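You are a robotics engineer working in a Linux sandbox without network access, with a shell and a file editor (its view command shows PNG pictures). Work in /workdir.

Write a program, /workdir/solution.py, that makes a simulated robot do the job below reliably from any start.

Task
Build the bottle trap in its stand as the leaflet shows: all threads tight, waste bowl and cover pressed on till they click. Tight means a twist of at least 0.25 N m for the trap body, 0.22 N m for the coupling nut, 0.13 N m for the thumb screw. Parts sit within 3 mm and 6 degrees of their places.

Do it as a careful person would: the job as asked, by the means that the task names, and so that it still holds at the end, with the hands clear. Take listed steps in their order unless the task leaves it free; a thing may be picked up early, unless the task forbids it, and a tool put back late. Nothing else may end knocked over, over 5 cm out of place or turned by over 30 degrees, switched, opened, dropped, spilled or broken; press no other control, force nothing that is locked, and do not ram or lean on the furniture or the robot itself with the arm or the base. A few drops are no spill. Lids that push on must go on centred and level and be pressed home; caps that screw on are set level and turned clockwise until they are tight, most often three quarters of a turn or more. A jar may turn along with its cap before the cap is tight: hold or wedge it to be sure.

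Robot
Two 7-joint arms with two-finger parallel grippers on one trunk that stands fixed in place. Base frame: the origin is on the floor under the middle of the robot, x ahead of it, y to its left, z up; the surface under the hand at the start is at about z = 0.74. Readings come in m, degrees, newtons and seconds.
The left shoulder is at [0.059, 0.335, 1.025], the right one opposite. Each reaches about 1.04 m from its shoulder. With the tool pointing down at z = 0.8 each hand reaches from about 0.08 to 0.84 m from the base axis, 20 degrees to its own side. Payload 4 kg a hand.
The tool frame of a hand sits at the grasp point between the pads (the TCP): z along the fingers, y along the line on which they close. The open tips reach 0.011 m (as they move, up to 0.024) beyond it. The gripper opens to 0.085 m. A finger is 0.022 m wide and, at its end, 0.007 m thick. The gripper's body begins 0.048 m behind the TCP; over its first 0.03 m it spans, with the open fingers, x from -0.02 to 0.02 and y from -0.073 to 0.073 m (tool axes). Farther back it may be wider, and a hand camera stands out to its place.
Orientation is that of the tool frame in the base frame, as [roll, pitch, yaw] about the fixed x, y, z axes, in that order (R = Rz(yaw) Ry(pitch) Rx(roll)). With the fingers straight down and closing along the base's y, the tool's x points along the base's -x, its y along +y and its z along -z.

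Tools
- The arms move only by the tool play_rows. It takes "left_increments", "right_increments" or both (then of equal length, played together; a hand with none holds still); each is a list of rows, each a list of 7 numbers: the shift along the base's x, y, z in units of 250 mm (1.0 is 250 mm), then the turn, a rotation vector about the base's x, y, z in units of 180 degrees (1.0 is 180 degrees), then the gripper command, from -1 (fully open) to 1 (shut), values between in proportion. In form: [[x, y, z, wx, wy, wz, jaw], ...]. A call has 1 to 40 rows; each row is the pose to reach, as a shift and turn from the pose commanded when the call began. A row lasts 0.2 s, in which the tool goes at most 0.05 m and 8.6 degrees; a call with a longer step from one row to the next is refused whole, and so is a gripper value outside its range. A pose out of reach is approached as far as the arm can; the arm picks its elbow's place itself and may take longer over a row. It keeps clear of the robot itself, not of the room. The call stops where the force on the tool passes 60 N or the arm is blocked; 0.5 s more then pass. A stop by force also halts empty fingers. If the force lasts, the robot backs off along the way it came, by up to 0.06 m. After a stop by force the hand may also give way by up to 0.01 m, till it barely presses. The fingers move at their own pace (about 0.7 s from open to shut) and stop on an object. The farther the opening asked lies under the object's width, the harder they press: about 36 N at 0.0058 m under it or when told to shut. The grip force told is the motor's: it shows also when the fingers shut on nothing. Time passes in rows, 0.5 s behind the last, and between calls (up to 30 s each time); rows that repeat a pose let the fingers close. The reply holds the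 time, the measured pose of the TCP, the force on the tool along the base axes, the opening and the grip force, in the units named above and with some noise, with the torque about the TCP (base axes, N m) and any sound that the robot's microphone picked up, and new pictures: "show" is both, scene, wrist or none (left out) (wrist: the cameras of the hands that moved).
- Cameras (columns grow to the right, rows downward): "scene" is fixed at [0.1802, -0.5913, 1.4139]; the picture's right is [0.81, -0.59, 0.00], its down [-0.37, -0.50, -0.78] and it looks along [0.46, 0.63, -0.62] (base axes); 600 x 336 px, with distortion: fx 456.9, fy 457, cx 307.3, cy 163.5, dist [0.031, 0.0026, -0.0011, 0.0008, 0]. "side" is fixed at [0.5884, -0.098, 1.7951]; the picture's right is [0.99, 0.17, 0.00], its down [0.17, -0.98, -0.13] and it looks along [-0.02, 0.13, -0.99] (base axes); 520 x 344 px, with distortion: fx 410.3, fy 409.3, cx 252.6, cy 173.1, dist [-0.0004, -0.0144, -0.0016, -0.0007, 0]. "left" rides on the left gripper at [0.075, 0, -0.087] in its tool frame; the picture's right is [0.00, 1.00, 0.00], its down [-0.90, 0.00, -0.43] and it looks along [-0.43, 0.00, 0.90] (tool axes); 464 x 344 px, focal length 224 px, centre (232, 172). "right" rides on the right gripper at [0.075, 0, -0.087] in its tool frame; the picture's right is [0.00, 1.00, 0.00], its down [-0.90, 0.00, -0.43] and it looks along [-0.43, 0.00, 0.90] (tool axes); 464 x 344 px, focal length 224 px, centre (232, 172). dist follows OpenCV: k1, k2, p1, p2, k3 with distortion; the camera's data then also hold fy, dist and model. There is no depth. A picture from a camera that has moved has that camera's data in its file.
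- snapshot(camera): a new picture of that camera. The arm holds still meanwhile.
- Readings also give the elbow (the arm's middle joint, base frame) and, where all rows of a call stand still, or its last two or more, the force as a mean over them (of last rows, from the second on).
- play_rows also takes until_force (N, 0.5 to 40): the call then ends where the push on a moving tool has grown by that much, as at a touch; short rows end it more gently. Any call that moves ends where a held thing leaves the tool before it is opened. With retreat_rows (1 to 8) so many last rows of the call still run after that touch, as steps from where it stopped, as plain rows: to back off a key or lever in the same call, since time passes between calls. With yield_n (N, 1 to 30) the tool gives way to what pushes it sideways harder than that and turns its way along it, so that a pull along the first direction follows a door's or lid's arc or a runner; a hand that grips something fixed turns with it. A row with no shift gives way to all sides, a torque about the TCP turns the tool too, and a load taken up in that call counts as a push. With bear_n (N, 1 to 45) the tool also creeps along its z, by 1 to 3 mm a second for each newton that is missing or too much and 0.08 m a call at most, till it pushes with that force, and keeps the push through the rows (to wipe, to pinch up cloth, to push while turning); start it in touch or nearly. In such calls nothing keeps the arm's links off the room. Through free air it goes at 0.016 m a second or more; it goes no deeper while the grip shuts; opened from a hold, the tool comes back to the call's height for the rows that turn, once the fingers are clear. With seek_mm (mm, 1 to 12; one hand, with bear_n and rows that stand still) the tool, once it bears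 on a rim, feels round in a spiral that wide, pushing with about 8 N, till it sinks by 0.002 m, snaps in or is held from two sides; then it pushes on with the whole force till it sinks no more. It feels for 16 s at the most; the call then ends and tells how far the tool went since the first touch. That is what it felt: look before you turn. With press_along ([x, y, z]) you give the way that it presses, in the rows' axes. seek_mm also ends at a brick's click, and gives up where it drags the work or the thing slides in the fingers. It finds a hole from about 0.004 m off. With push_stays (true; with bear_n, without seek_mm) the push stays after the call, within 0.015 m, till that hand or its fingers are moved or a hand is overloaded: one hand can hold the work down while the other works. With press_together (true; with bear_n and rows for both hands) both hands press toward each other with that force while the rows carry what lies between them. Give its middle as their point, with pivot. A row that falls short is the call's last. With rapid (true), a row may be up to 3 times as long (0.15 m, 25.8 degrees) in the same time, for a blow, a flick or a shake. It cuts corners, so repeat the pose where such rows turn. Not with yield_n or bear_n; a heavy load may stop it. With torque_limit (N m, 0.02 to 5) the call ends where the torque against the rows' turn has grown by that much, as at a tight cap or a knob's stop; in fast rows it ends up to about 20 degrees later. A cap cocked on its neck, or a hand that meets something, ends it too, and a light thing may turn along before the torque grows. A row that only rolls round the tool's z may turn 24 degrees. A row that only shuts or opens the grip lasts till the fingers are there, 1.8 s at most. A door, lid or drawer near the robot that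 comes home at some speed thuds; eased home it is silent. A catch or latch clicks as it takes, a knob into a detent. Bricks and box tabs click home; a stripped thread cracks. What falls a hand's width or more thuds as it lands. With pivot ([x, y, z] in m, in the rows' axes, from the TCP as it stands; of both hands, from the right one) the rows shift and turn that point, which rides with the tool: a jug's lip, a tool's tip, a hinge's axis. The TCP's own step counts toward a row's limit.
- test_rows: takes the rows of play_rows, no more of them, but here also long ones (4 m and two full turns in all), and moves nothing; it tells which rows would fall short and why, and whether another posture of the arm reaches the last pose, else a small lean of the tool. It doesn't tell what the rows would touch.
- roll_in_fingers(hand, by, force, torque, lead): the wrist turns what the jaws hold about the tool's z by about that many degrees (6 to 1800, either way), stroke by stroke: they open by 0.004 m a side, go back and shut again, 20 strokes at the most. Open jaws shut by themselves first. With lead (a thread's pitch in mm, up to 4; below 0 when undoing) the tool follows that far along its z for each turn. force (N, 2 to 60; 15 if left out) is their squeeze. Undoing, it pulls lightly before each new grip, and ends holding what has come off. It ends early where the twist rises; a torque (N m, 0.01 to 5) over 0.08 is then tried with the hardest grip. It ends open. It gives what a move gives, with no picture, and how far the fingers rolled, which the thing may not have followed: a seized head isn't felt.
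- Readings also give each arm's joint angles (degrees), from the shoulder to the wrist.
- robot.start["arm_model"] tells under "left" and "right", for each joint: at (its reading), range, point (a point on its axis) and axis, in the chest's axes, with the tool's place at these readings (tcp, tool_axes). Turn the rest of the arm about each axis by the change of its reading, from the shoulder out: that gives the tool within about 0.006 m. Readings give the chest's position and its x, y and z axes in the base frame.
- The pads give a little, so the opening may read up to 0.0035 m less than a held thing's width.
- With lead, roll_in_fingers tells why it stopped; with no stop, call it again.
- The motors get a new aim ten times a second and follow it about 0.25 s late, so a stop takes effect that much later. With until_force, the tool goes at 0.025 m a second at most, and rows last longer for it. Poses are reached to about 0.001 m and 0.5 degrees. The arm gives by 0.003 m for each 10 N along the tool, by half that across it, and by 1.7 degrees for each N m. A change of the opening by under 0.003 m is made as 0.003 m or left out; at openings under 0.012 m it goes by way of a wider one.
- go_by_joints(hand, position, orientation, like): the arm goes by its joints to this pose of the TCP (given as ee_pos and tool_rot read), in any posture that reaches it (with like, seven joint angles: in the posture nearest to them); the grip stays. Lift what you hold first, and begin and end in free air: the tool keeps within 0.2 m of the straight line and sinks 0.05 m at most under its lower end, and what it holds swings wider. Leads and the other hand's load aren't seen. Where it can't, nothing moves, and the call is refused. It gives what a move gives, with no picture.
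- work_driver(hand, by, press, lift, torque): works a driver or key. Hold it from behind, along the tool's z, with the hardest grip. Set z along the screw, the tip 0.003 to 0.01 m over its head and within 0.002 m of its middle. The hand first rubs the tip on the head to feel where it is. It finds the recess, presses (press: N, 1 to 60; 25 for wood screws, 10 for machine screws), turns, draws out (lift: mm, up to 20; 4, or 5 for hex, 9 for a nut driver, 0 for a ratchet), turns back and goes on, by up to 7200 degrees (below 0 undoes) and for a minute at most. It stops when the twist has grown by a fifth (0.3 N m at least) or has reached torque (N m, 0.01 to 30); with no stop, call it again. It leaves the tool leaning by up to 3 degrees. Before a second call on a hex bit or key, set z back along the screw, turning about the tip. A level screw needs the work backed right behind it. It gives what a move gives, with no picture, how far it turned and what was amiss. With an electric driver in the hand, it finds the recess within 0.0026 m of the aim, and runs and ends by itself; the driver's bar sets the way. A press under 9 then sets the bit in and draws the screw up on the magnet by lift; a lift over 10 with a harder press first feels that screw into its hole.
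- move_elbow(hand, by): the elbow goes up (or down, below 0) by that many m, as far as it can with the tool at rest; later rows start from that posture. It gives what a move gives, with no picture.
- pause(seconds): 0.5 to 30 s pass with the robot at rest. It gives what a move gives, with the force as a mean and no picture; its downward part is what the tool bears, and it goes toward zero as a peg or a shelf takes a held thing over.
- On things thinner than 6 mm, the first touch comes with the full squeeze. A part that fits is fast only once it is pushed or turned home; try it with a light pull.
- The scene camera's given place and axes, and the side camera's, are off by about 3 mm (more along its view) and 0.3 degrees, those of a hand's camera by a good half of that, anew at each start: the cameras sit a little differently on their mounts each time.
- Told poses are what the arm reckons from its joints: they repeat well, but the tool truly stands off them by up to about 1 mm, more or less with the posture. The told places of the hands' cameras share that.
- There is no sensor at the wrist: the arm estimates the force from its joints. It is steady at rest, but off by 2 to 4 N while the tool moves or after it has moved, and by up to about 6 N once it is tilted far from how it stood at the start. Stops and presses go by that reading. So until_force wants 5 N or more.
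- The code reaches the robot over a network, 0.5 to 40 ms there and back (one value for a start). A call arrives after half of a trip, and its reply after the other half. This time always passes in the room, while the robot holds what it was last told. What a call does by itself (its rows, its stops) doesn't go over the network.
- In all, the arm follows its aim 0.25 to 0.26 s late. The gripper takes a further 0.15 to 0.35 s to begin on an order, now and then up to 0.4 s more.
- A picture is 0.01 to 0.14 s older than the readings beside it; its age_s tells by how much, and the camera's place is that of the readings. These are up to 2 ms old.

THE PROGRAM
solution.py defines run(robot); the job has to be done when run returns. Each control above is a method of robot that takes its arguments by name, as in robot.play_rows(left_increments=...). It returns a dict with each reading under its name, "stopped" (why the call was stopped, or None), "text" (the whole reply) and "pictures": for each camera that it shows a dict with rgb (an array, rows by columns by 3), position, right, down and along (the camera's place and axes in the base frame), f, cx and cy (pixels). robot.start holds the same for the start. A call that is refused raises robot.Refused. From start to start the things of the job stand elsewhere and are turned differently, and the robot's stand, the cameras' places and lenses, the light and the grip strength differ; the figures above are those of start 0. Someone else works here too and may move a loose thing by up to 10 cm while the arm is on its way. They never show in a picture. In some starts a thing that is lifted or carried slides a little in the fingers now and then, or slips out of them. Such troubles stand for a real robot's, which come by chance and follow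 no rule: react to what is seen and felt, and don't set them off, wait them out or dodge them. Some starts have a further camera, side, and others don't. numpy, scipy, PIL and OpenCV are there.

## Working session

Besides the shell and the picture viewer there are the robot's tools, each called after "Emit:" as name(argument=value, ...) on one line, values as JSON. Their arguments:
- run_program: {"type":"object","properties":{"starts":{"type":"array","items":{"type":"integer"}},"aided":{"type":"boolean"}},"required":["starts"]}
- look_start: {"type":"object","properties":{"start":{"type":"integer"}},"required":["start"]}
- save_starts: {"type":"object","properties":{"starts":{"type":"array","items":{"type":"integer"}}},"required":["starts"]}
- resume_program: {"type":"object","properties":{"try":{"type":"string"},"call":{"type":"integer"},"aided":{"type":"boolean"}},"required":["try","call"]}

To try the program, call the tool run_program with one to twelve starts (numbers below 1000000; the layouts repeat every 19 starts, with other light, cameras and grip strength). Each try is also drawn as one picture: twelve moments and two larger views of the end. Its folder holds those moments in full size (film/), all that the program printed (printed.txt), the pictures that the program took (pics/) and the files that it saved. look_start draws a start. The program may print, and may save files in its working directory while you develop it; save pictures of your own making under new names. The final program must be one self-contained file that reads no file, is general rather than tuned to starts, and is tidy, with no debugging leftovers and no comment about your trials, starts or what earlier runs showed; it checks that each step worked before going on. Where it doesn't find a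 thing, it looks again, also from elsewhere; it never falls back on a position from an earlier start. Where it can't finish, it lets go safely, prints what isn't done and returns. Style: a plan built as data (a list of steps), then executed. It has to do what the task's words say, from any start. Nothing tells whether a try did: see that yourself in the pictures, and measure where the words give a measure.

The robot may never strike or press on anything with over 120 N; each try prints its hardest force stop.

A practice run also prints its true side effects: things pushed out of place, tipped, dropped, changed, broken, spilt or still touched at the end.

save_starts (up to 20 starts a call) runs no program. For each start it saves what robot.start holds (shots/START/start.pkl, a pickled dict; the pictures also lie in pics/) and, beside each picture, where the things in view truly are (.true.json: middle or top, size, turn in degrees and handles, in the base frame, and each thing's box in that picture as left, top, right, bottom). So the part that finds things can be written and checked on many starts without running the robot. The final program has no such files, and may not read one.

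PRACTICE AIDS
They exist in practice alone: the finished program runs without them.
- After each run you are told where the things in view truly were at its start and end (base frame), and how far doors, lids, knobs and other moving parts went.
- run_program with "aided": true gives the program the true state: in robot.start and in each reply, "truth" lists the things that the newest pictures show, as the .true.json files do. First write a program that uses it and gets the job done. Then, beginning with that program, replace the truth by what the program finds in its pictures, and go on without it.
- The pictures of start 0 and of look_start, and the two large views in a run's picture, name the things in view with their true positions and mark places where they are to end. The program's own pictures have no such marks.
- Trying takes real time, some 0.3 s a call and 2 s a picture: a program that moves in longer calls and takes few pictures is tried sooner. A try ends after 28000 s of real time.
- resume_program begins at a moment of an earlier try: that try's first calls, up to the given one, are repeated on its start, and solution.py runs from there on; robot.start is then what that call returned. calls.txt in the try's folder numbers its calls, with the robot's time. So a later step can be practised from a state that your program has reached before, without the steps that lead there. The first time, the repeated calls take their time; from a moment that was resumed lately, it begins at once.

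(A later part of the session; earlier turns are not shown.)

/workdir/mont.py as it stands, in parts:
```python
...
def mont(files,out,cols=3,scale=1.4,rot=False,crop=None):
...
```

```bash
cd /workdir; cat src/h_build.py
```

```text
# ---------------------------------------------------------------- building

STIFFNESS = 1.5 / MM     # newtons of push for each metre that the aim lies below the hand
WEDGING = 26 * MM        # an aim this much lower bears down with some 23 N and firms the grip on the thumb screw
STROKE = 270.0
OUTLET_HEADING = -73.0   # in the stand; three turns and a bit later the outlet points as in the leaflet


class Misplaced(Trouble):
    """A close look has shown that a part is not in its place."""


class Builder(Handler):
    """The skills that the plan calls for."""

    # -- the tower in the stand

    def seat(self, item, spin=0.0, above=0.0):
        return self.scene.stand @ frame(turn(EZ, spin), EZ * (item.seat + above) * MM)

    def spin(self, pose):
        return heading(pose[:3, 0]) - heading(self.scene.stand[:3, 0])

    def rim(self, step):
        return self.scene.stand[2, 3] + step.rim * MM

    def nearest_hand(self):
        return min(self.hands, key=lambda hand: np.linalg.norm(hand.shoulder - self.scene.stand[:3, 3]))

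    def find_tower(self, guide, views=(), load=()):
        """The stand's pose; with pictures, the tower is first moved to where they show the guide."""
        scene = self.scene
        if not views:
            return scene.stand
        others = [*scene.others(), *load]
        stand_shows = guide is STAND or max(view.shown(STAND, scene.stand, others) for view in views) > 0.3
        if stand_shows:
            score, stand = track(STAND, scene.stand, views, others, 8 * MM, (5, 5, 0.3, 0.05, 0.05, 3))
            if score < CONVINCING:
                raise TowerMoved("the stand is not where it was")
            if guide is STAND or np.greater(gap(stand, scene.stand), (2 * MM, 2)).any():
                scene.move_tower(stand)
        if guide is not STAND:
            pose, others = scene.poses[guide], [*scene.others(guide), *load]
            topmost = [(item.shape, scene.poses[item]) for item in {guide, *scene.built[-3:]}]
            found = clearest(topmost, views, 4 * MM, load) @ pose
            found = fit(guide.shape, found, views, (1, 1, 0.3, 0.05, 0.05, 0.05), others, 2)
            if not stand_shows and agreement(guide, found, views, others)[0] < 0.35 * scene.scores[guide]:
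                raise TowerMoved(f"the {guide.name} is not where it was")
            scene.move_tower(shift(*(found - pose)[:2, 3]) @ scene.stand)
        return scene.stand

    def refind_tower(self):
        scene, spot = self.scene, self.scene.stand[:3, 3]
        load = [(item.shape, inverse(scene.stand) @ scene.poses[item]) for item in scene.built]
        views = self.look_round(self.nearest_hand(), spot)
        score, stand = find_slab(STAND, views, ground_grid(spot, (0.2, 0.2), 4 * MM), load)
        if score < CONVINCING:
            raise TowerMoved("the stand is not to be seen")
        scene.move_tower(stand)

    def look_at_tower(self, hand, height):
        """Takes slanting pictures of the tower from three sides, between the open fingers."""
        self.park(self.other(hand))
        hand.opening, views = FULL_OPENING, []
        over = frame(DOWN, (*self.scene.stand[:2, 3], height + 35 * MM))
        for roll in np.array([120, 0, -120]) * np.copysign(1, hand.posture(hand.aim)[2]):
            self.travel(hand, hand.rolled(over, roll) @ shift(x=50 * MM))
            views.append(hand.look())
        return views

    def inspect(self, hand, item):
        """Whether a picture shows the part in the tower as the scene has it."""
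        scene, view = self.scene, hand.look()
        pose, others = scene.poses[item], scene.others(item)
        found = fit(item.shape, pose, [view], (2, 2, 3, 3, 3, 3), others)
        seen = agreement(item, found, [view], others)[0] > 0.55 * scene.scores[item]
        return seen and gap(found, pose)[0] < 2.5 * MM and angle_between(found[:3, 2], EZ) < 3

    def examine(self, hand, step):
        """Finds out whether the step's part is in its place, hangs on the tower or is not there at all."""
        item, scene = step.part, self.scene
        scene.poses[item] = self.seat(item, above=step.rim - item.seat)
        try:
            self.withdraw(hand)
            views = self.look_at_tower(hand, self.rim(step) + item.height)
        finally:
            del scene.poses[item]
        self.find_tower(step.guide, views)
        seat, others, options = self.seat(item, self.spin(self.last_seen[item]), item.proud), scene.others(), []
        radius, travel = item.shape.cloud[:, 1].max(), self.rim(step) - seat[2, 3]
        tilts = (5, 11, 19, 30, 42) + (57, 73, 90) * (item is SCREW or item.is_ring) + (123,) * (item is SCREW)
        for tilt, side in [(0, 0), *itertools.product(tilts, range(0, 360, 30))]:
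            hinge = turn(EZ, side)
            pose = seat @ turned_about(np.eye(4), radius * hinge[:, 0], turn(hinge[:, 1], tilt))
            sine, hangs = np.hypot(*pose[:2, 2]), item.is_ring and tilt > 15
            asides = np.arange((4 + 8 * hangs) * MM, -9 * MM - 0.6 * item.height * sine, -4 * MM) if tilt > 15 else (0,)
            lowest, highest = hangs * min(travel - 2 * radius * sine, 0), max(travel - radius * np.radians(tilt), 0)
            ups = np.arange(lowest, highest + 3 * MM, 2 * MM)
            moves = np.array([seat[:3, :3] @ hinge @ (aside, 0, up) for aside in asides for up in ups])
            scores = agreement(item, pose, views, others, moves)
            options.append((scores.max() + 0.05 * (tilt == 0), shift(*moves[scores.argmax()]) @ pose))
        poses = [fit(item.shape, pose, views, (1.5, 1.5, 2, 3, 3, 3), others) if is_upright(pose)
                 else track(item, pose, views, others, 4 * MM, ASKEW)[1]
                 for _, pose in sorted(options, key=lambda option: -option[0])[:4]]
        score, pose = max(((agreement(item, pose, views, others)[0] * (1.12 if pose is seat else 1), pose)
                           for pose in (seat, *poses)), key=lambda find: find[0])
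        if score < CONVINCING or not (item.is_ring or scene.tops_tower(item, pose, views)):
            return
        high_side = pose[2, 3] + radius * np.radians(angle_between(pose[:3, 2], EZ))
        if high_side < seat[2, 3] + (4 if item.soft else 2.5) * MM:
            scene.built.append(item)
            pose = seat
        scene.poses[item] = pose

    # -- putting parts in

    def place(self, step):
        """Puts a part in its place in the tower."""
        item, scene = step.part, self.scene
        if item in scene.built:
            return
        if len(scene.poses) < len(PARTS):
            self.search([part for part in PARTS if part not in scene.poses])
        if item.is_ring and np.linalg.norm((scene.poses[item] - scene.stand)[:2, 3]) < 6 * MM:
            hand = self.level_ring(step)
        else:
            hand, goal = self.fetch(step)
            (self.drop_over if item.soft else self.insert)(hand, goal, step)
        if item.is_ring or item is SCREW or not self.inspect(hand, item):
            self.examine(hand, step)
        else:
            scene.built.append(item)
        if item not in scene.built:
            raise Misplaced(f"the {item.name} does not sit right")

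    def way_in(self, step, pose):
        """The way by which the step's part gets from this pose to its place, or None."""
        item = step.part
        spins = {CUP: SPINS[::4], BODY: [OUTLET_HEADING]}.get(item, SPINS)
        goals = [self.seat(item, spin, item.proud + step.early) for spin in spins]
        return self.choose(item, pose, goals, self.rim(step) + 8 * MM - goals[0][2, 3])

    def make_way(self, step):
        """Stands the step's part up or moves it to where it can be taken, or else its nearest neighbour farther off."""
        scene, part = self.scene, step.part
        pose, spot = scene.poses[part], apply(scene.poses[part], part.shape.middle)

        def to_tower(place):
            return getattr(self.way_in(step, place), "cost", np.inf)

        def to_its_foot(place):
            foot = (*apply(place, part.shape.middle)[:2], scene.board[2, 3])
            goals = [frame(turn(EZ, spin), foot) for spin in SPINS[::2]]
            return getattr(self.choose(part, place, goals, anyhow=True), "cost", np.inf)

        def to_be_lifted(place):
            return getattr(self.choose(part, place, [place]), "cost", np.inf)

        def out_of_the_way(place):
            return 0 if np.linalg.norm(place[:3, 3] - spot) > 0.19 else np.inf

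        def distance(item):
            return np.linalg.norm(apply(scene.poses[item], item.shape.samples) - spot, axis=1).min()

        if pose[2, 2] < -0.9:
            moved = self.turn_over(part) or self.relocate(part, to_be_lifted)
        elif part is SCREW or is_upright(pose):
            moved = self.relocate(part, to_tower)
        else:
            moved = self.relocate(part, to_tower, upright=True) or not part.is_ring and self.relocate(part, to_its_foot)
        if moved:
            return
        if not scene.on_tower(pose):
            self.search([part])
            if np.linalg.norm(apply(scene.poses[part], part.shape.middle) - spot) > 3 * MM:
                return
        neighbours = [item for item in scene.poses if item not in (part, *scene.built) and distance(item) < 0.15]
        if not (part in scene.fallen and self.shove(part)
                or any(self.relocate(item, out_of_the_way) for item in sorted(neighbours, key=distance))
                or self.shove(part)):
            raise Trouble(f"no hand can get at the {part.name}")

    def fetch(self, step):
        """Picks the step's part up; returns the hand and the part's place in the stand's frame."""
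        item, scene = step.part, self.scene
        for _ in range(6):
            way = self.way_in(step, scene.poses[item])
            if way:
                self.pick(item, way)
                return way.hand, inverse(scene.stand) @ way.goal
            self.make_way(step)
        raise Trouble(f"no hand can get at the {item.name}")

    def insert(self, hand, goal, step):
        """Takes the held part to its place and lets go; where it sticks, it is lined up anew, then nudged about."""
        item, rim, find_base = step.part, self.rim(step), partial(self.find_tower, step.guide)
        for nudges in (NUDGES[:1], NUDGES[:1], KEY_NUDGES * (item is CUP) + NUDGES[1:5], NUDGES[5:]):
            place, mouth = self.line_up(hand, goal, rim, find_base), rim
            if step.ledge:
                mouth = self.scene.stand[2, 3] + step.ledge * MM
                self.gauge(hand, place, mouth)
            if self.lower(hand, place, mouth, nudges, 0 if step.early else 4 * MM):
                self.let_go(hand, frame(turn(EZ, heading(hand.load[:3, 0])), place[:3, 3] - step.early * MM * EZ))
                return
            hand.rise(rim + 8 * MM - hand.load[2, 3], 0.01)
        raise Trouble(f"the {item.name} does not go in")

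    def drop_over(self, hand, goal, step):
        """Lets a rubber ring go with the finger tips just above the rim."""
        item, rim = step.part, self.rim(step)
        place = self.line_up(hand, goal, rim, partial(self.find_tower, step.guide))
        self.check_held(hand, hand.look())
        tool = place @ inverse(hand.in_hand)
        tool = shift(z=rim + 0.5 * MM - apply(tool, hand_cloud(hand.held_width))[:, 2].min()) @ tool
        hand.settle(shift(z=(item.grip + 1.5) * MM) @ tool)
        hand.settle(tool)
        self.let_go(hand)

    def level_ring(self, step):
        """Pins the sides of a hanging ring to the rim, turns it level, draws its high side over the edge and down."""
        item, seat, pose = step.part, self.seat(step.part), self.scene.poses[step.part]
        outside, pose = np.ptp(item.shape.cloud[:, 0]), frame(pose[:3, :3], (*seat[:2, 3], pose[2, 3]))
        hinge = unit(np.cross(pose[:3, 2], EZ))
        rot = turn(hinge, angle_between(pose[:3, 2], EZ)) @ pose[:3, :3]
        level = frame(rot, pose[:3, 3] + MM * EZ + 2.5 * MM * np.cross(hinge, EZ))
        options = [(hand, pinch(outside, -1.5 * MM, heading(hinge @ pose[:3, :3]) + side, pitch).tool, abs(pitch))
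                   for hand in self.hands for side in (90, -90) for pitch in range(-45, 46, 5)]
        hand, grasp, _ = min(options, key=lambda option: 0.1 * option[2] + sum(
            option[0].effort(place @ option[1]) for place in (pose, level)))
        self.park(self.other(hand))
        hand.opening = outside + JAW_ROOM
        self.travel(hand, shift(z=self.rim(step) + 0.03 - pose[2, 3]) @ pose @ grasp)
        hand.feel(pose @ grasp, step=4 * MM)
        hand.settle(pose @ grasp)
        hand.set_opening(outside - 3 * MM)
        hand.play([blend(pose, level, share) @ grasp for share in np.arange(1, 9) / 8])
        lowest = min(level[2, 3], max(seat[2, 3] + 2.5 * MM, level[2, 3] - 15 * MM))
        hand.feel(frame(rot, (*seat[:2, 3], lowest)) @ grasp, 12, 1.5 * MM)
        hand.set_opening(outside + JAW_ROOM)
        self.withdraw(hand)
        return hand

    # -- pressing and screwing

    def reach_for(self, hand, item, roll):
        """Brings the open fingers round a part in the tower; returns the pose in which they are to close."""
        scene, grasp = self.scene, clasp(item.width * MM, item.grip * MM).tool
        hand.opening, overlap = item.width * MM + JAW_ROOM, item.height - item.grip * MM
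        self.travel(hand, shift(z=overlap + 25 * MM) @ hand.rolled(scene.poses[item] @ grasp, roll))
        self.find_tower(item, [hand.look()], [(HAND_BULK, self.other(hand).pose)])
        tool = hand.rolled(scene.poses[item] @ grasp, roll)
        hand.settle(hand.leaned(shift(z=overlap + 5 * MM) @ tool))
        if hand.feel(tool) and hand.pose[2, 3] > tool[2, 3] + 2 * MM:
            raise Trouble(f"the fingers met something beside the {item.name}")
        return tool

    def press(self, step):
        """Pushes a part down, a little harder each time, until it clicks."""
        item, hand = step.part, self.nearest_hand()
        self.park(self.other(hand))
        tool = self.reach_for(hand, item, np.clip(hand.posture(hand.aim)[2], -90, 90))
        hand.settle(tool)
        hand.grip(item, item.width * MM)
        light = hand.force[2]
        while not hand.clicked and hand.force[2] - light < step.push and hand.aim[2, 3] > tool[2, 3] - 0.035:
            hand.play([shift(z=-2.5 * MM) @ hand.aim] * 3)
        self.withdraw(hand)
        if not hand.clicked:
            raise Trouble(f"the {item.name} did not click")
        hand.clicked, self.scene.poses[item] = False, self.seat(item)

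    @contextmanager
    def steadying(self, hand):
        """Holds the waste bowl from the side, the camera above the fingers, while something else is done."""
        scene = self.scene

        def hold(yaw):
            rot = tool_rotation(yaw, -90)
            return frame(rot, apply(scene.poses[BOWL], EZ * 20 * MM) - 8 * MM * rot[:, 2])

        yaw = min(hand.outward * np.arange(60, 165, 15), key=lambda yaw: hand.effort(hold(yaw)))
        self.park(self.other(hand))
        hand.opening = 0.075
        self.travel(hand, hold(yaw) @ shift(z=-0.08))
        self.find_tower(FIBRE_WASHER, [hand.look()])
        try:
            hand.settle(hold(yaw) @ shift(z=-0.04))
            hand.feel(hold(yaw), step=4 * MM)
            hand.grip(BOWL, 0.05)
            yield
        finally:
            self.withdraw(self.other(hand))
            hand.set_opening(0.075)
            hand.move(hand.aim @ shift(z=-0.08))

    def screw(self, step):
        """Turns a part clockwise, stroke by stroke, until it has twice borne well over the twist that it needs."""
        hand, proofs = self.nearest_hand(), 0
        self.park(self.other(hand))
        self.reach_for(hand, step.part, -STROKE / 2)
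        for _ in range(16):
            proofs += self.stroke(hand, step) > 1.3 * step.torque
            if proofs == 2:
                break
        self.withdraw(hand)
        if proofs < 2 or self.degrees_left(step) > 180:
            raise Trouble(f"the {step.part.name} is not tight")

    def wring(self, step):
        """Runs a thin screw in, then bears down and turns on until it has three times borne the twist that it needs."""
        item, hand, proofs = step.part, self.nearest_hand(), 0
        self.park(self.other(hand))
        with self.steadying(self.other(hand)):
            self.reach_for(hand, item, -STROKE / 2)
            for _ in range(int(np.ceil(self.degrees_left(step) / STROKE - 0.01))):
                self.bear_and_roll(hand, step, 1.5 * MM, 20)
            for _ in range(8):
                self.bear_and_roll(hand, step, WEDGING, 8)
                proofs += self.bears_twist(hand, step)
                if proofs == 3:
                    break
        self.withdraw(hand)
        if not proofs:
            raise Trouble(f"the {item.name} is not tight")

    def take_hold(self, hand, item, roll):
        """Rolls the open fingers back round a part in the tower and grips it; returns the pose in which they closed."""
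        start = hand.rolled(self.scene.poses[item] @ clasp(item.width * MM, item.grip * MM).tool, roll)
        hand.roll(roll - hand.posture(hand.aim)[2], 20)
        hand.settle(start)
        hand.grip(item, item.width * MM)
        return start

    def note_turn(self, step, degrees):
        """Takes it that the step's part has gone this far down its thread."""
        spin, left = self.spin(self.scene.poses[step.part]) - degrees, max(0.0, self.degrees_left(step) - degrees)
        self.scene.poses[step.part] = self.seat(step.part, spin, left / 360 * step.lead)

    def bear_and_roll(self, hand, step, depth, pace):
        """A whole stroke, aimed this much lower, at this many degrees a row; the fingers slip where the part stops."""
        start = self.take_hold(hand, step.part, -STROKE / 2)
        hand.play([shift(z=-depth) @ start] * 2)
        stopped = hand.roll(STROKE, pace)
        hand.play([shift(z=(start - hand.pose)[2, 3]) @ hand.pose] * 2)
        hand.set_opening(step.part.width * MM + JAW_ROOM)
        if stopped:
            raise Trouble(f"the {step.part.name} could not be turned ({stopped})")
        self.note_turn(step, STROKE)

    def bears_twist(self, hand, step):
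        """Whether the twist that the part needs can be put on it."""
        self.take_hold(hand, step.part, 0)
        hand.read(hand.robot.roll_in_fingers(hand=hand.side, by=120, force=60, torque=step.torque, lead=step.lead))
        hand.aim, tight = hand.pose, "torque asked" in (hand.reply["stopped"] or "")
        hand.set_opening(step.part.width * MM + JAW_ROOM)
        return tight

    def degrees_left(self, step):
        return 360 * (self.scene.poses[step.part] - self.seat(step.part))[2, 3] / MM / step.lead

    def stroke(self, hand, step):
        """Turns back, grips, turns on and lets go; returns the twist that the part bore at the end."""
        item, left = step.part, self.degrees_left(step)
        length, start = min(STROKE, left + 90), self.take_hold(hand, item, -STROKE / 2)
        fast, slack, held = np.clip(left - 60, 0, length), hand.torque[2], None

        def bear(share):
            hand.play([shift(z=-share * step.push / STIFFNESS) @ hand.pose] * 2)

        bear(0.3)
        stopped = hand.roll(fast, 20, torque_limit=0.6)
        if fast < length and not stopped:
            bear(1)
            stopped = hand.roll(length - fast, 2.5, torque_limit=1.5 * step.torque)
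        if stopped or length > left:
            bear(1)
            for _ in range(10):
                hand.play([hand.aim @ frame(turn(EZ, 1.5))] * 3)
                if hand.torque[2] - slack > 2.1 * step.torque:
                    break
            held = hand.torque[2]
        self.note_turn(step, (heading(start[:3, 0]) - heading(hand.pose[:3, 0]) + 20) % 360 - 20)
        hand.play([hand.pose])
        hand.set_opening(item.width * MM + JAW_ROOM)
        return 0.0 if held is None else held - hand.torque[2]

    # -- troubles

    def clear_hands(self):
        """Puts down what the hands hold and takes them out of the way."""
        for hand in sorted(self.hands, key=lambda hand: (hand.holds(), hand.pose[2, 2])):
            hand.rest()
            hand.aim = hand.pose
            hand.ease_wrist()
            if hand.holds():
                self.put_away(hand)
            lost = hand.held
            if lost:
                self.scene.fallen.add(lost)
                self.let_go(hand)
            self.withdraw(hand)
            self.park(hand)
            self.scene.poses.pop(lost, None)

    def recover(self, step, trouble):
        """Clears the hands and finds the tower, and a part that got lost over it, again."""
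        self.clear_hands()
        if isinstance(trouble, TowerMoved):
            self.refind_tower()
        pose = self.scene.poses.get(step.part)
        unsure = step.part not in self.scene.built and (pose is None or self.scene.on_tower(pose))
        if unsure and not isinstance(trouble, Misplaced):
            self.examine(self.nearest_hand(), step)
```

```bash
cd /workdir; cat mont.py; cat log.py; echo ----; awk '$1>=760 && $1<=900' runs/070_start137/calls.txt | awk '{printf "%s ", $0; if (NR%4==0) print ""}' | cut -c1-220; ls runs/070_start137/pics/*.png | sed 's/.*\///' | tr '\n' ' '; echo; ls runs/070_start138/pics/*.png | sed 's/.*\///' | tr '\n' ' '
```

```text
import sys,cv2,numpy as np,glob,os
def mont(files,out,cols=3,scale=1.4,rot=False,crop=None):
    ims=[]
    for f in files:
        im=cv2.imread(f)
        if crop: im=im[crop[1]:crop[3],crop[0]:crop[2]]
        if rot: im=im[::-1,::-1].copy()
        im=cv2.resize(im,None,fx=scale,fy=scale,interpolation=cv2.INTER_CUBIC)
        cv2.putText(im,os.path.basename(f)[:-4],(3,16),0,0.55,(0,255,255),2)
        ims.append(im)
    h=max(i.shape[0] for i in ims);w=max(i.shape[1] for i in ims)
    ims=[cv2.copyMakeBorder(i,0,h-i.shape[0],0,w-i.shape[1],0) for i in ims]
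    while len(ims)%cols: ims.append(np.zeros_like(ims[0]))
    cv2.imwrite(out,np.vstack([np.hstack(ims[i:i+cols]) for i in range(0,len(ims),cols)]))
# ---- dev logging
import pickle,time,traceback,sys
np.set_printoptions(suppress=True,precision=2,linewidth=220)
TRUTH={};LOG=open('log.txt','w');CLK=[0,0];VIEWS=[];DEPTH=[0]
def log(*a): print('%4d %6.1f'%(CLK[1],CLK[0]),'  '*DEPTH[0],*a,file=LOG,flush=True)
class Spy:
    def __init__(s,r):
        s._r=r;s.start=r.start;s.Refused=r.Refused
        for t in r.start.get('truth') or []: TRUTH[t['name']]=t
    def __getattr__(s,n):
        f=getattr(s._r,n)
        def g(**k):
            o=f(**k);CLK[1]+=1;CLK[0]=o.get('clock',CLK[0])
            for t in o.get('truth') or []: TRUTH[t['name']]=t
            ex=[l for l in o.get('text','').split('\n') if l.startswith('heard')]
            if o.get('stopped') or ex or n=='move_elbow': log('!',n,str(o.get('stopped'))[:110],*ex)
            return o
        return g
def mm(P): return np.round(P[:3,3]*1000,1)
def tstr(it):
    t=TRUTH.get({'stand':'trap stand'}.get(it.name,it.name))
    if not t: return ''
    c=np.array(t['centre'])
    if it is BODY and t['tilt']<20: c=c-turn(EZ,t['yaw'])[:,0]*0.02
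    return 'TRUE %s yaw %s tilt %s z %s'%(np.round(c[:2]*1000),t['yaw'],t['tilt'],t['foot_top_z'])
def pstr(P): return '%s yaw %.1f tilt %.1f'%(mm(P),heading(P[:3,0]),angle_between(P[:3,2],EZ))
def hstr(h): return '%s %s F%s T%s w %.1f g %.0f'%(h.side[0],mm(h.pose),h.force,h.torque,h.width*1000,h.reply[h.side+'_grasp_force'])
def wrapm(cls,name,before=None,after=None):
    f=getattr(cls,name)
    def g(*a,**k):
        if before: log(name,before(*a,**k))
        DEPTH[0]+=1
        try: r=f(*a,**k)
        finally: DEPTH[0]-=1
        if after:
            m=after(r,*a,**k)
            if m: log(name+':',m)
        return r
    setattr(cls,name,g)
LAST={}
_track,_agree,_fit=track,agreement,fit
def track(item,*a,**k):
    r=_track(item,*a,**k);LAST[item.name]=r;return r
def agreement(item,*a,**k):
    r=_agree(item,*a,**k);LAST['score']=r;return r
def fit(*a,**k):
    r=_fit(*a,**k);LAST['fit']=r;return r
def _look(r,h):
    VIEWS.append(dict(side=h.side,call=CLK[1],rgb=np.uint8(h.robot._last['rgb']) if 0 else None,told=r.told,tool=r.tool,w=r.opening,mount=h.mount,tint=h.tint,f=r.focal,c=r.centre,truth=dict(TRUTH),
      held=h.held and h.held.name,in_hand=h.in_hand,poses={i.name:p for i,p in BUILDER[0].scene.poses.items()} if BUILDER[0].scene else {},stand=BUILDER[0].scene and BUILDER[0].scene.stand,board=BUILDER[0].scene and BUILDER[0].scene.board))
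    return ''
BUILDER=[None]
wrapm(Handler,'__init__',after=lambda r,s,rb:BUILDER.__setitem__(0,s))
wrapm(Arm,'look',after=_look)
wrapm(Handler,'survey',after=lambda r,s:'\n'+'\n'.join('      %-14s %.2f %s %s'%(i.name,s.scene.scores[i],pstr(p),tstr(i)) for i,p in s.scene.poses.items())+'\n stand '+pstr(s.scene.stand)+tstr(STAND))
wrapm(Handler,'feel_board',after=lambda r,s,h,v:'%s %.2f'%(h.side,h.correction[2]*1000))
wrapm(Handler,'search',before=lambda s,i:[x.name for x in i],after=lambda r,s,i:[(x.name,pstr(s.scene.poses[x]),tstr(x)) for x in i])
wrapm(Handler,'confirm',after=lambda r,s,v,i,**k:'%.2f/%.2f %s %s'%(LAST.get(i.name,[0])[0],s.scene.scores[i],pstr(s.scene.poses[i]),tstr(i)))
wrapm(Handler,'pick',before=lambda s,i,w:'%s %s pitch %.0f w %.0f cost %.1f posture %s -> %s'%(i.name,w.hand.side,angle_between(w.grasp.tool[:3,2],-EZ),w.grasp.width*1000,w.cost,np.array(w.hand.posture(s.scene.poses[i]@w.grasp.tool)),np.array(w.hand.posture(w.goal@w.grasp.tool))))
wrapm(Handler,'check_held',before=None,after=lambda r,s,h,v:'in hand %s axis %s | %s %s'%(mm(h.in_hand),h.in_hand[:3,2]*57.3,pstr(v.tool@h.in_hand),tstr(h.held)))
wrapm(Handler,'let_go',before=lambda s,h,p=None:' part '+pstr(h.pose@h.in_hand))
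wrapm(Arm,'settle',after=lambda r,h,g:SET.append((CLK[1],gap(h.pose,g)[0]*1000)));SET=[]
wrapm(Handler,'turn_over',before=lambda s,i:'#### '+i.name)
wrapm(Handler,'shove',before=lambda s,i:'#### '+i.name,after=lambda r,s,i:'#### '+str(r))
wrapm(Builder,'level_ring',before=lambda *a:'')
wrapm(Handler,'relocate',before=lambda s,i,*a,**k:(i.name,k))
wrapm(Arm,'feel',after=lambda r,h,g,*a,**k:(r or h.held) and '%s %s goal %s %s'%(r,hstr(h),mm(g),'foot %.1f'%((h.pose@h.in_hand)[2,3]*1000) if h.held else ''))
wrapm(Builder,'find_tower',after=lambda r,s,g,v=None,o=():v and 'shown %.2f stand %.2f yaw %.1f/%s | %s %.2f %s %s'%(v[0].shown(STAND,r,[*s.scene.others(),*o]),LAST.get('stand',[0])[0],heading(r[:3,0]),TRUTH.get('trap stand',{}).get('yaw'),g.name,_agree(g,LAST['fit'],v,[*s.scene.others(g),*o])[0],pstr(LAST['fit']),tstr(g)))
wrapm(Builder,'inspect',after=lambda r,s,h,i:'%s %.2f %s vs %s %s'%(r,LAST['score'][0],pstr(LAST['fit']),mm(s.scene.poses[i]),tstr(i)))
wrapm(Builder,'stroke',after=lambda r,s,h,st:'twist %.2f left %.0f %s yaw %.1f'%(r,s.degrees_left(st),hstr(h),heading(h.pose[:3,0])))
wrapm(Builder,'examine',after=lambda r,s,h,st:'%s %.2f/%.2f %s %s'%(st.part in s.scene.built,LAST['score'][0],s.scene.scores[st.part],pstr(s.scene.poses[st.part]) if st.part in s.scene.poses else 'ABSENT',tstr(st.part)))
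wrapm(Builder,'recover',before=lambda s,st,t:'#### '+repr(t))
wrapm(Builder,'put_away',before=lambda s,h:h.held.name)
wrapm(Arm,'grip',after=lambda r,h,i,w:i not in BUILDER[0].scene.built and hstr(h))
STATES={}
def snap(b,st):
    sc=b.scene;nm=lambda d:{i.name:v for i,v in d.items()}
    STATES[CLK[1]]=dict(step=[i for i,s in enumerate(PLAN) if s is st][0],board=sc.board,stand=sc.stand,poses=nm(sc.poses),scores=nm(sc.scores),built=[i.name for i in sc.built],backdrop=np.float16(sc.backdrop),last=nm(b.last_seen),
        hands=[{k:getattr(h,k) for k in ('correction','mount','tint','aim','opening','clicked','held_width')} for h in b.hands],start={k:v for k,v in START[0].items() if k not in('pictures','truth','text')})
    return '==== '+st.part.name
def restore(b,S):
    BY={p.name:p for p in PARTS};nm=lambda d:{BY[i]:v for i,v in d.items()}
    sc=b.scene=Scene(S['board'],S['stand']);sc.poses,sc.scores,sc.built,sc.backdrop,b.last_seen=nm(S['poses']),nm(S['scores']),[BY[n] for n in S['built']],np.float64(S['backdrop']),nm(S['last'])
    for h,d in zip(b.hands,S['hands']): h.__dict__.update(d)
START=[None];RESUME=None
_follow=Arm.follow
def follow(h,poses):
    try: _follow(h,poses)
    except Trouble as e:
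        k=int(np.argmin([gap(h.pose,p)[0] for p in poses]))
        log('SHORT',hstr(h),'near',k,len(poses),mm(poses[k]),'gap',np.array(gap(h.pose,poses[k]))*(1000,1),'posture',np.array(h.posture(poses[k])),'last',mm(poses[-1]),np.array(h.posture(poses[-1])),'q',h.joints,'elbow',h.elbow,'z',h.pose[:3,2],[l for l in h.reply['text'].split('\n') if not l.startswith(('clock','left','right','chest','truth'))][:3]);raise
Arm.follow=follow
wrapm(Builder,'bear_and_roll',after=lambda r,s,h,st,p,pc:'push %.0f left %.0f %s %s'%(p*1000,s.degrees_left(st),hstr(h),tyaw(h,'thumb screw','waste strainer','waste bowl') if p>0.005 else ''))
wrapm(Builder,'bears_twist',after=lambda r,s,h,st:str(r))
wrapm(Builder,'wring',before=lambda s,st:str(tyaw(s.hands[0],'thumb screw','waste strainer','waste bowl')))
PLAN=[replace(st,skill=Builder.wring) if st.skill.__name__=='wring' else st for st in PLAN]
def tyaw(hand,*names):
    if not TRUTH: return ''
    o=hand.robot.snapshot(camera='scene')
    return [TRUTH[n]['yaw'] for n in names]
for n in ('place','press','screw','wring'):
    old=getattr(Builder,n);wrapm(Builder,n,before=snap);getattr(Builder,n).__name__=n
    PLAN=[replace(st,skill=getattr(Builder,n)) if st.skill is old else st for st in PLAN]
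_run=run
def run(robot):
    global PLAN
    try:
        if RESUME:
            o=robot.pause(seconds=0.5);robot.start.update({**RESUME['start'],**o});PLAN0=PLAN
            def survey(b): restore(b,RESUME);[h.rest() for h in b.hands]
            Handler.survey=survey;_snap=RESUME['step']
            for i in range(_snap): PLAN[i]=replace(PLAN[i],skill=lambda *a:None)
        START[0]=robot.start;_run(Spy(robot))
    except Exception as e:
        log(traceback.format_exc());print('EXC',repr(e))
    finally: log('settle',np.round([e for _,e in SET],1));pickle.dump(VIEWS,open('views.pkl','wb'));pickle.dump(STATES,open('states.pkl','wb'))
----
760 1172.0 s play_rows 761 1172.7 s play_rows 762 1173.4 s play_rows 763 1175.0 s play_rows 
764 1176.0 s play_rows 765 1176.9 s play_rows 766 1178.9 s play_rows 767 1179.8 s play_rows 
768 1180.9 s play_rows 769 1182.0 s play_rows 770 1183.1 s play_rows 771 1184.2 s play_rows 
772 1185.3 s play_rows 773 1186.4 s play_rows 774 1187.5 s play_rows 775 1188.7 s play_rows 
776 1189.4 s play_rows 777 1190.3 s play_rows 778 1191.2 s play_rows 779 1191.9 s play_rows 
780 1192.6 s play_rows 781 1193.3 s play_rows 782 1194.0 s play_rows 783 1194.8 s play_rows 
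784 1195.6 s play_rows 785 1196.3 s play_rows 786 1198.1 s play_rows 787 1199.0 s play_rows 
788 1199.9 s play_rows 789 1200.9 s play_rows 790 1201.8 s play_rows 791 1203.0 s play_rows 
792 1204.1 s play_rows 793 1205.2 s play_rows 794 1206.3 s play_rows 795 1207.4 s play_rows 
796 1208.5 s play_rows 797 1209.2 s play_rows 798 1210.5 s play_rows 799 1211.5 s play_rows 
800 1215.2 s play_rows 801 1216.9 s move_elbow 802 1220.4 s play_rows 803 1222.3 s play_rows 
804 1223.3 s pause 805 1223.4 s snapshot 806 1224.9 s play_rows 807 1225.9 s pause 
808 1225.9 s snapshot 809 1226.8 s play_rows 810 1227.5 s play_rows 811 1228.2 s play_rows 
812 1228.9 s play_rows 813 1229.6 s play_rows 814 1230.3 s play_rows 815 1231.0 s play_rows 
816 1232.1 s play_rows 817 1232.8 s play_rows 818 1233.5 s play_rows 819 1234.3 s play_rows 
820 1235.0 s play_rows 821 1235.7 s play_rows 822 1236.4 s play_rows 823 1237.1 s play_rows 
824 1238.8 s play_rows 825 1240.1 s play_rows 826 1243.7 s play_rows 827 1246.2 s play_rows 
828 1247.2 s pause 829 1247.2 s snapshot 830 1249.0 s play_rows 831 1249.9 s play_rows 
832 1250.9 s pause 833 1252.0 s pause 834 1252.9 s play_rows 835 1253.8 s play_rows 
836 1257.2 s play_rows 837 1260.8 s play_rows 838 1262.9 s play_rows 839 1264.0 s move_elbow 
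840 1265.1 s pause 841 1265.1 s snapshot 842 1268.6 s play_rows 843 1269.8 s play_rows 
844 1270.8 s pause 845 1270.8 s snapshot 846 1274.3 s play_rows 847 1275.2 s play_rows 
848 1276.3 s pause 849 1276.3 s snapshot 850 1280.1 s play_rows 851 1281.1 s pause 
852 1281.1 s snapshot 853 1284.0 s play_rows 854 1285.1 s pause 855 1285.1 s snapshot 
856 1288.2 s play_rows 857 1289.2 s pause 858 1289.2 s snapshot 859 1292.4 s play_rows 
860 1293.5 s move_elbow 861 1294.5 s pause 862 1294.6 s snapshot 863 1308.8 s play_rows 
864 1312.4 s play_rows 865 1315.1 s play_rows 866 1316.8 s move_elbow 867 1317.9 s pause 
868 1317.9 s snapshot 869 1321.0 s play_rows 870 1322.0 s pause 871 1322.0 s snapshot 
872 1324.9 s play_rows 873 1326.6 s move_elbow 874 1327.6 s pause 875 1327.6 s snapshot 
876 1330.7 s play_rows 877 1331.8 s move_elbow 878 1332.8 s pause 879 1332.8 s snapshot 
880 1349.6 s play_rows 881 1353.9 s play_rows 882 1354.9 s pause 883 1354.9 s snapshot 
884 1358.8 s play_rows 885 1359.8 s pause 886 1359.8 s snapshot 887 1362.9 s play_rows 
888 1364.0 s move_elbow 889 1365.0 s pause 890 1365.0 s snapshot 891 1368.1 s play_rows 
892 1369.5 s move_elbow 893 1370.5 s pause 894 1370.5 s snapshot 895 1390.6 s play_rows 
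896 1392.9 s play_rows 897 1394.1 s move_elbow 898 1395.1 s pause 899 1395.1 s snapshot 
900 1398.0 s play_rows 
000_left.png 000_right.png 000_scene.png 000_side.png 003_left.png 006_right.png 013_left.png 017_left.png 022_left.png 027_left.png 034_right.png 037_right.png 041_right.png 046_right.png 068_right.png 071_right.png 096_right.png 1000_right.png 1003_right.png 1007_right.png 1012_left.png 1015_left.png 1019_left.png 1024_left.png 1028_right.png 1031_right.png 1035_right.png 1039_right.png 1043_left.png 1046_left.png 1049_left.png 1053_left.png 1058_right.png 1061_right.png 1065_right.png 1069_right.png 106_right.png 109_right.png 113_right.png 131_right.png 147_right.png 152_left.png 155_left.png 176_left.png 180_left.png 193_left.png 198_left.png 202_left.png 226_right.png 231_right.png 235_right.png 241_left.png 244_left.png 266_left.png 275_left.png 278_left.png 281_left.png 285_left.png 291_right.png 296_left.png 299_left.png 303_left.png 307_left.png 315_right.png 318_right.png 341_right.png 352_left.png 355_left.png 358_left.png 362_left.png 368_right.png 371_right.png 376_left.png 379_left.png 382_left.png 387_left.png 395_right.png 398_right.png 419_right.png 427_right.png 432_right.png 541_left.png 544_left.png 559_left.png 573_left.png 580_right.png 584_right.png 604_right.png 608_right.png 623_right.png 627_right.png 632_right.png 636_left.png 639_left.png 660_left.png 676_left.png 680_left.png 684_left.png 688_left.png 691_left.png 708_left.png 721_left.png 731_right.png 856_right.png 859_right.png 880_right.png 893_right.png 897_right.png 901_right.png 904_right.png 907_right.png 910_right.png 914_right.png 920_left.png 924_left.png 928_left.png 932_left.png 936_right.png 939_right.png 943_right.png 947_right.png 953_left.png 956_left.png 959_left.png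 963_left.png 968_right.png 971_right.png 974_right.png 978_right.png 986_right.png 990_right.png 994_right.png 997_right.png 
000_left.png 000_right.png 000_scene.png 000_side.png 003_left.png 006_right.png 012_left.png 016_left.png 020_left.png 025_left.png 032_right.png 035_right.png 039_right.png 044_right.png 063_right.png 066_right.png 089_right.png 1001_right.png 1005_right.png 1010_right.png 1018_left.png 1034_right.png 104_right.png 109_left.png 112_left.png 1207_right.png 1211_right.png 1239_right.png 1244_right.png 1248_right.png 1251_right.png 1254_right.png 1257_right.png 125_left.png 1261_right.png 1266_left.png 1269_left.png 1273_left.png 1277_left.png 1281_right.png 1285_right.png 1288_right.png 1292_right.png 1296_left.png 1299_left.png 1302_left.png 1306_left.png 1310_right.png 1313_right.png 1316_right.png 1320_right.png 1328_right.png 1332_right.png 1336_right.png 1339_right.png 1342_right.png 1345_right.png 1349_right.png 134_left.png 1354_left.png 1357_left.png 1360_left.png 1364_left.png 1368_right.png 1372_right.png 1375_right.png 1379_right.png 1384_left.png 1387_left.png 138_left.png 1390_left.png 1394_left.png 1398_right.png 1401_right.png 1404_right.png 1408_right.png 141_left.png 162_left.png 167_left.png 182_left.png 186_left.png 191_left.png 216_right.png 220_right.png 226_right.png 233_left.png 236_left.png 259_left.png 269_right.png 273_right.png 276_right.png 280_right.png 285_right.png 288_right.png 311_right.png 325_right.png 332_right.png 432_left.png 435_left.png 456_left.png 473_left.png 479_right.png 483_right.png 499_right.png 503_right.png 522_right.png 526_right.png 530_right.png 535_left.png 538_left.png 559_left.png 576_left.png 580_left.png 584_left.png 590_right.png 593_right.png 613_right.png 627_right.png 631_right.png 736_right.png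 739_right.png 760_right.png 774_right.png 777_right.png 802_right.png 805_right.png 825_right.png 829_right.png 849_right.png 853_right.png 858_right.png 862_right.png 865_right.png 885_right.png 897_right.png 901_right.png 906_right.png 910_right.png 913_right.png 934_right.png 948_right.png 953_right.png 957_right.png 974_right.png 
```

```bash
cd /workdir; sed -n 1,140p src/e_scene.py; cat src/c_hand.py
```

```text
# ---------------------------------------------------------------- finding things

CELL = 2 * MM
TABLE_FRONT = 0.06       # the table ends within this much of the board's front
CONVINCING, UPSIDE_DOWN_DOUBT, OFF_BOARD_DOUBT, LEANING_DOUBT = 0.36, 0.13, 0.05, 0.03
LEVEL, ASKEW = (6, 6, 0.5, 0.3, 0.3, 12), (6, 6, 5, 10, 10, 12)


def evidence(views, colour, points):
    """From -0.5 to 0.5, how well the views agree that there is something of this colour at each point."""
    total, count = 0.0, 0.5
    for view in views:
        at = view.pixels(view.project(points))
        total, count = total + (view.share(colour)[at] - 0.5) * view.free[at], count + view.free[at]
    return np.float32(total / count)


def footprint(points, cell):
    """A filter that answers to the ground covered by the points, with other colours round it."""
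    half = int(np.linalg.norm(points[:, :2], axis=1).max() / cell) + 7
    covered = np.zeros((2 * half + 1,) * 2, np.uint8)
    covered[tuple(np.round(points[:, :2] / cell).astype(int).T + half)] = 1
    covered = cv2.morphologyEx(covered, cv2.MORPH_CLOSE, np.ones((3, 3), np.uint8))
    distance = ndimage.distance_transform_edt(~ndimage.binary_fill_holes(covered))
    border = (distance > 2) & (distance < 7)
    return np.float32(covered / covered.sum() - 0.6 * border / border.sum())


def likely_poses(item, rest, views, ground, count, where=True, step=12, apart=0.03):
    """The poses on the ground, a grid of points, at which the item's colour fills its footprint best."""
    rest = shift(*-apply(rest, item.shape.middle)[:2]) @ rest
    cloud = apply(rest, item.shape.cloud)
    heights = [np.median(cloud[:, 2])]
    if item.is_ring:
        heights = np.arange(cloud[:, 2].min() + item.height / 2, cloud[:, 2].max(), 4 * MM)
    found = np.max([evidence(views, item.colour, ground + EZ * height) for height in heights], 0)
    yaws = np.arange(0, (item.period if abs(rest[2, 2]) > 0.99 else 360) or 1, step)
    cell = ground[1, 0, 0] - ground[0, 0, 0]
    answers = np.array([cv2.filter2D(found, -1, footprint(cloud @ turn(EZ, yaw).T, cell)) for yaw in yaws])
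    answers = np.where(where, answers, -1)
    best, poses = answers.max(0), []
    for _ in range(count):
        at = np.unravel_index(best.argmax(), best.shape)
        if best[at] < 0.4 * answers.max():
            break
        poses.append(frame(turn(EZ, yaws[answers[:, at[0], at[1]].argmax()]), ground[at]) @ rest)
        best[np.linalg.norm(ground - ground[at], axis=2) < apart] = -1
    return poses


def best_views(views, item, pose, others=(), count=4):
    """The views that show most of the item, and largest."""
    shown = [view.shown(item, pose, others) for view in views]
    worth = [share ** 2 / np.linalg.norm(view.eye - pose[:3, 3]) for view, share in zip(views, shown)]
    return [views[i] for i in np.argsort(worth)[::-1][:count] if shown[i] > 0.2]


def agreement(item, pose, views, others=(), moves=np.zeros((1, 3))):
    """From 0 to 1, how well the views bear out the item at the pose, after each of the moves."""
    total, weight = np.zeros(len(moves)), 0.05
    for view in views:
        score, shown = view.agreement(item, pose, others, moves)
        total, weight = total + score * shown, weight + shown
    return total / weight


def track(item, pose, views, others=(), reach=8 * MM, slack=LEVEL):
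    """Looks for the item on the level near a pose; returns how convincing the find is, and its pose."""
    views = best_views(views, item, pose, others)
    moves = level_moves(reach, CELL)
    pose = shift(*moves[agreement(item, pose, views, others, moves).argmax()]) @ pose
    pose = fit(item.shape, pose, views, slack, others)
    return agreement(item, pose, views, others)[0], pose


def ground_grid(centre, half_size, cell=CELL):
    x, y = (np.arange(middle - half, middle + half, cell) for middle, half in zip(centre[:2], half_size))
    return np.stack(np.broadcast_arrays(x[:, None], y, centre[2]), -1)


def find_slab(item, views, ground, load=()):
    """Finds the board or the stand, with its load, whichever way round it lies; returns the score and the pose."""
    poses = [frame(turn(EZ, wrap(heading(pose[:3, 0]), 180) + extra), pose[:3, 3])
             for pose in likely_poses(item, np.eye(4), views, ground, 4 if load else 1, step=3, apart=0.1)
             for extra in range(0, int(item.period), 180)]
    slack = (8, 8, 1, 0.1, 0.1, 3)
    return max((track(item, pose, views, [(shape, pose @ place) for shape, place in load], 24 * MM, slack)
                for pose in poses), key=lambda find: find[0])


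def is_upright(pose):
    return bool(pose[2, 2] > 0.75)


def keyed(pose, views, others=()):
    """The cup's pose, turned about its axis to where the views show the edges of its hexagon foot."""
    barrel, foot = (Shape(solid) for solid in CUP.shape.solids)
    turns, scores = [frame(turn(EZ, spin)) for spin in np.arange(CUP.period) - CUP.period / 2], 0
    for view in views:
        centred = fit(barrel, pose, [view], (2, 2, 0.3, 0.3, 0.3, 0.3), others)
        scores += np.array([view.clarity(foot, centred @ spin, [(barrel, centred), *others])[0] for spin in turns])
    return pose @ turns[ndimage.gaussian_filter1d(scores, 2, mode="wrap").argmax()]


def mouthed(pose, views, others):
    """The sieve's pose, or the same end for end, whichever has its mouth where the views show one."""
    shape, flips = SIEVE.shape, (np.eye(4), frame(turn(EX, 180), EZ * SIEVE.height))
    options = [fit(shape, pose @ flip, views, LEVEL, others) for flip in flips]
    return max(options, key=lambda option: sum(view.clarity(shape, option, others, toll=0.3)[0] for view in views))


def shared_out(items, finds):
    """The finds, best first, led by those that give each item a spot of its own with the best scores in all."""
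    finds, spots, best = sorted(finds, key=lambda find: -find[0]), [], {}
    for find in finds:
        _, pose, item, _ = find
        middle = apply(pose, item.shape.middle)[:2]
        spot = next((i for i, other in enumerate(spots) if np.linalg.norm(other - middle) < 20 * MM), len(spots))
        spots += [middle] * (spot == len(spots))
        best.setdefault((items.index(item), spot), find)
    table = np.zeros((len(items), len(spots)))
    for at, find in best.items():
        table[at] = max(find[0] - CONVINCING, 0)
    chosen = [best[at] for at in zip(*optimize.linear_sum_assignment(-table)) if table[at]]
    return sorted(chosen, key=lambda find: -find[0]) + finds


class Scene:
    """Where the board, the stand and the parts are, and which parts are built in."""

    def __init__(self, board, stand):
        self.board, self.stand = board, stand
        self.poses, self.scores, self.built, self.fallen, self.reliefs = {}, {}, [], set(), {}
        self.grid = ground_grid(board[:3, 3], (0.45, 0.6))
        self.backdrop = np.zeros(self.grid.shape[:2])

    def floor(self, points):
        """The height of the table, the board or the stand's plate under each point."""
        height = np.full(np.shape(points)[:-1], self.board[2, 3] - BOARD_THICKNESS)
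        for item, pose in ((BOARD, self.board), (STAND, self.stand)):
# ---------------------------------------------------------------- the hand (tool frame)

FULL_OPENING, PAD_HALF_WIDTH, JAW_ROOM = 0.085, 11 * MM, 10 * MM
DOWN = np.diag([-1.0, 1.0, -1.0])
HAND_BULK = Shape(Box((-45, -76, -360), (98, 76, -25)))


def tip_reach(opening):
    """How far the finger tips reach beyond the tool's origin at this opening."""
    sine = 0.643 - (FULL_OPENING - opening) / 2 / 0.05715
    return 0.011 + 0.05715 * (np.sqrt(1 - sine ** 2) - 0.766)


def tool_rotation(yaw, pitch=0.0):
    """Fingers down, camera opposite to the yaw heading; the pitch swings the fingers toward that heading."""
    return turn(EZ, yaw) @ turn(EY, -pitch) @ DOWN


def hand_boxes(opening):
    """Boxes that enclose the hand and the wrist; the first two are the pads."""
    y, z = opening / 2 / MM, tip_reach(opening) / MM
    fingers = [(11, y, y + 7, z - 37.5, z), (8, y, y + 15, z - 10, z - 4), (8, y, y + 19, z - 17, z - 10),
               (12, y, y + 25, z - 26, z - 17), (18, y, y + 33, z - 45, z - 26),
               (20, max(y - 8, 0), min(y + 45, 76), z - 62, z - 42), (20, 0, 76, -92, z - 60)]
    boxes = [Box((-x, min(s * y0, s * y1), z0), (x, max(s * y0, s * y1), z1))
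             for x, y0, y1, z0, z1 in fingers for s in (-1, 1)]
    return boxes + [Box((-20, -42, -100), (20, 42, -48)), Box((-55, -20, -121), (-30, 20, -81)),
                    Box((62, -25, -115), (98, 25, -81)), Box((38, -20, -125), (75, 20, -100)),
                    Box((35, -45, -177), (85, 45, -128)), Box((-42, -42, -360), (42, 42, -97))]


@lru_cache
def hand_cloud(opening):
    """Points on the hand, closer together on the fingers."""
    return np.concatenate([box.surface((5 if i < 10 else 12) * MM) for i, box in enumerate(hand_boxes(opening))])


@dataclass(frozen=True, eq=False)
class Grasp:
    """A way to hold a part: the tool's pose in the part's frame, the width between the pads, and its drawback."""

    tool: np.ndarray
    width: float
    cost: float = 0.0

    @property
    def opening(self):
        return self.width + JAW_ROOM


def clasp(width, grip, spin=0.0, pitch=0.0, deepest=np.inf):
    """A grasp across a part's axis, with the pads' lowest corner at the grip height, at most so deep past the axis."""
    cosine, sine, reach = np.cos(np.radians(pitch)), np.sin(np.radians(abs(pitch))), tip_reach(width)
    past_axis = min(max(PAD_HALF_WIDTH * (2 * cosine - max(0, 1 - abs(pitch) / 30)), 10 * MM), deepest)
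    along = (past_axis - reach * sine - PAD_HALF_WIDTH * abs(cosine)) * np.sign(pitch)
    tool = frame(tool_rotation(0, pitch), (along, 0, grip + reach * cosine + PAD_HALF_WIDTH * sine))
    return Grasp(frame(turn(EZ, spin)) @ tool, width)


def pinch(width, grip, spin, pitch, aside=0.0, roll=0.0):
    """A grasp with the middle of the finger tips at the grip height, this far aside from the part's axis."""
    tips = frame(turn(EX, roll) @ tool_rotation(0, pitch), (0, aside, grip))
    return Grasp(frame(turn(EZ, spin)) @ tips @ shift(z=-tip_reach(width)), width)


def end_pinch(length, spin, past_axis, aside, side):
    """A grasp with a finger on each end of a part, coming from the side that lies opposite to the spin heading."""
    tips = frame(np.transpose([side * EY, side * EZ, EX]), (past_axis, aside, length / 2))
    return Grasp(frame(turn(EZ, spin)) @ tips @ shift(z=-tip_reach(length)), length)


def wall_pinch(ring, grip, spin, pitch, side, roll=0.0):
    """A grasp with one finger inside the ring; the flat pad bridges the inner curve."""
    outer, inner = ring.shape.solids[0].outline[[0, 4], 0]
    width = outer - np.sqrt(inner ** 2 - PAD_HALF_WIDTH ** 2)
    return pinch(width, grip, spin, pitch, side * (outer - width / 2), roll)
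```

```bash
cd /workdir; python - <<'P'
from mont import mont
d='runs/070_start137/pics/'
mont([d+f+'_right.png' for f in ['856','859','880','893','897','901']],'v/a137.png',3,1.0)
d='runs/070_start138/pics/'
mont([d+f+'_right.png' for f in ['1207','1211','1239','1244','1248','1251']],'v/a138.png',3,1.0)
P
awk '$1>=1120 && $1<=1200' runs/070_start138/calls.txt | awk '{printf "%s ", $0; if (NR%4==0) print ""}' | cut -c1-220; head -5 runs/070_start138/calls.txt; cat runs/070_start138/pics/1239_right.json
```

```text
1120 1514.0 s play_rows 1121 1514.7 s play_rows 1122 1515.4 s play_rows 1123 1516.2 s play_rows 
1124 1516.9 s play_rows 1125 1518.2 s play_rows 1126 1519.1 s play_rows 1127 1526.4 s play_rows 
1128 1527.3 s play_rows 1129 1528.8 s play_rows 1130 1531.6 s play_rows 1131 1532.3 s play_rows 
1132 1533.1 s play_rows 1133 1533.8 s play_rows 1134 1534.5 s play_rows 1135 1535.2 s play_rows 
1136 1535.9 s play_rows 1137 1536.7 s play_rows 1138 1538.0 s play_rows 1139 1550.9 s roll_in_fingers 
1140 1551.6 s play_rows 1141 1552.6 s play_rows 1142 1553.7 s play_rows 1143 1554.6 s play_rows 
1144 1559.0 s play_rows 1145 1560.1 s play_rows 1146 1562.0 s play_rows 1147 1563.4 s move_elbow 
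1148 1564.4 s pause 1149 1564.4 s snapshot 1150 1566.2 s play_rows 1151 1567.7 s move_elbow 
1152 1568.8 s pause 1153 1568.8 s snapshot 1154 1569.6 s play_rows 1155 1570.3 s play_rows 
1156 1571.0 s play_rows 1157 1571.7 s play_rows 1158 1572.4 s play_rows 1159 1573.2 s play_rows 
1160 1573.9 s play_rows 1161 1575.2 s play_rows 1162 1575.9 s play_rows 1163 1576.6 s play_rows 
1164 1577.3 s play_rows 1165 1578.0 s play_rows 1166 1578.8 s play_rows 1167 1579.5 s play_rows 
1168 1581.2 s play_rows 1169 1582.5 s play_rows 1170 1586.1 s play_rows 1171 1588.7 s play_rows 
1172 1589.7 s pause 1173 1590.7 s pause 1174 1591.8 s play_rows 1175 1592.8 s play_rows 
1176 1596.0 s play_rows 1177 1599.6 s play_rows 1178 1602.3 s play_rows 1179 1603.4 s move_elbow 
1180 1604.5 s pause 1181 1604.5 s snapshot 1182 1608.8 s play_rows 1183 1609.8 s play_rows 
1184 1610.9 s pause 1185 1610.9 s snapshot 1186 1614.4 s play_rows 1187 1615.5 s play_rows 
1188 1616.6 s pause 1189 1616.6 s snapshot 1190 1619.6 s play_rows 1191 1620.6 s pause 
1192 1620.7 s snapshot 1193 1623.8 s play_rows 1194 1624.8 s pause 1195 1624.8 s snapshot 
1196 1628.0 s play_rows 1197 1629.0 s pause 1198 1629.0 s snapshot 1199 1632.4 s play_rows 
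1200 1633.6 s move_elbow 
1 1.4 s play_rows
2 2.4 s pause
3 2.4 s snapshot
4 3.7 s play_rows
5 4.7 s pause
{"position": [0.5328, 0.0184, 1.141], "right": [0.5574, 0.8302, 0.0109], "down": [0.7444, -0.5055, 0.4362], "along": [0.3676, -0.235, -0.8998], "f": 224.1, "cx": 232.0, "cy": 172.0, "age_s": 0.119}
```

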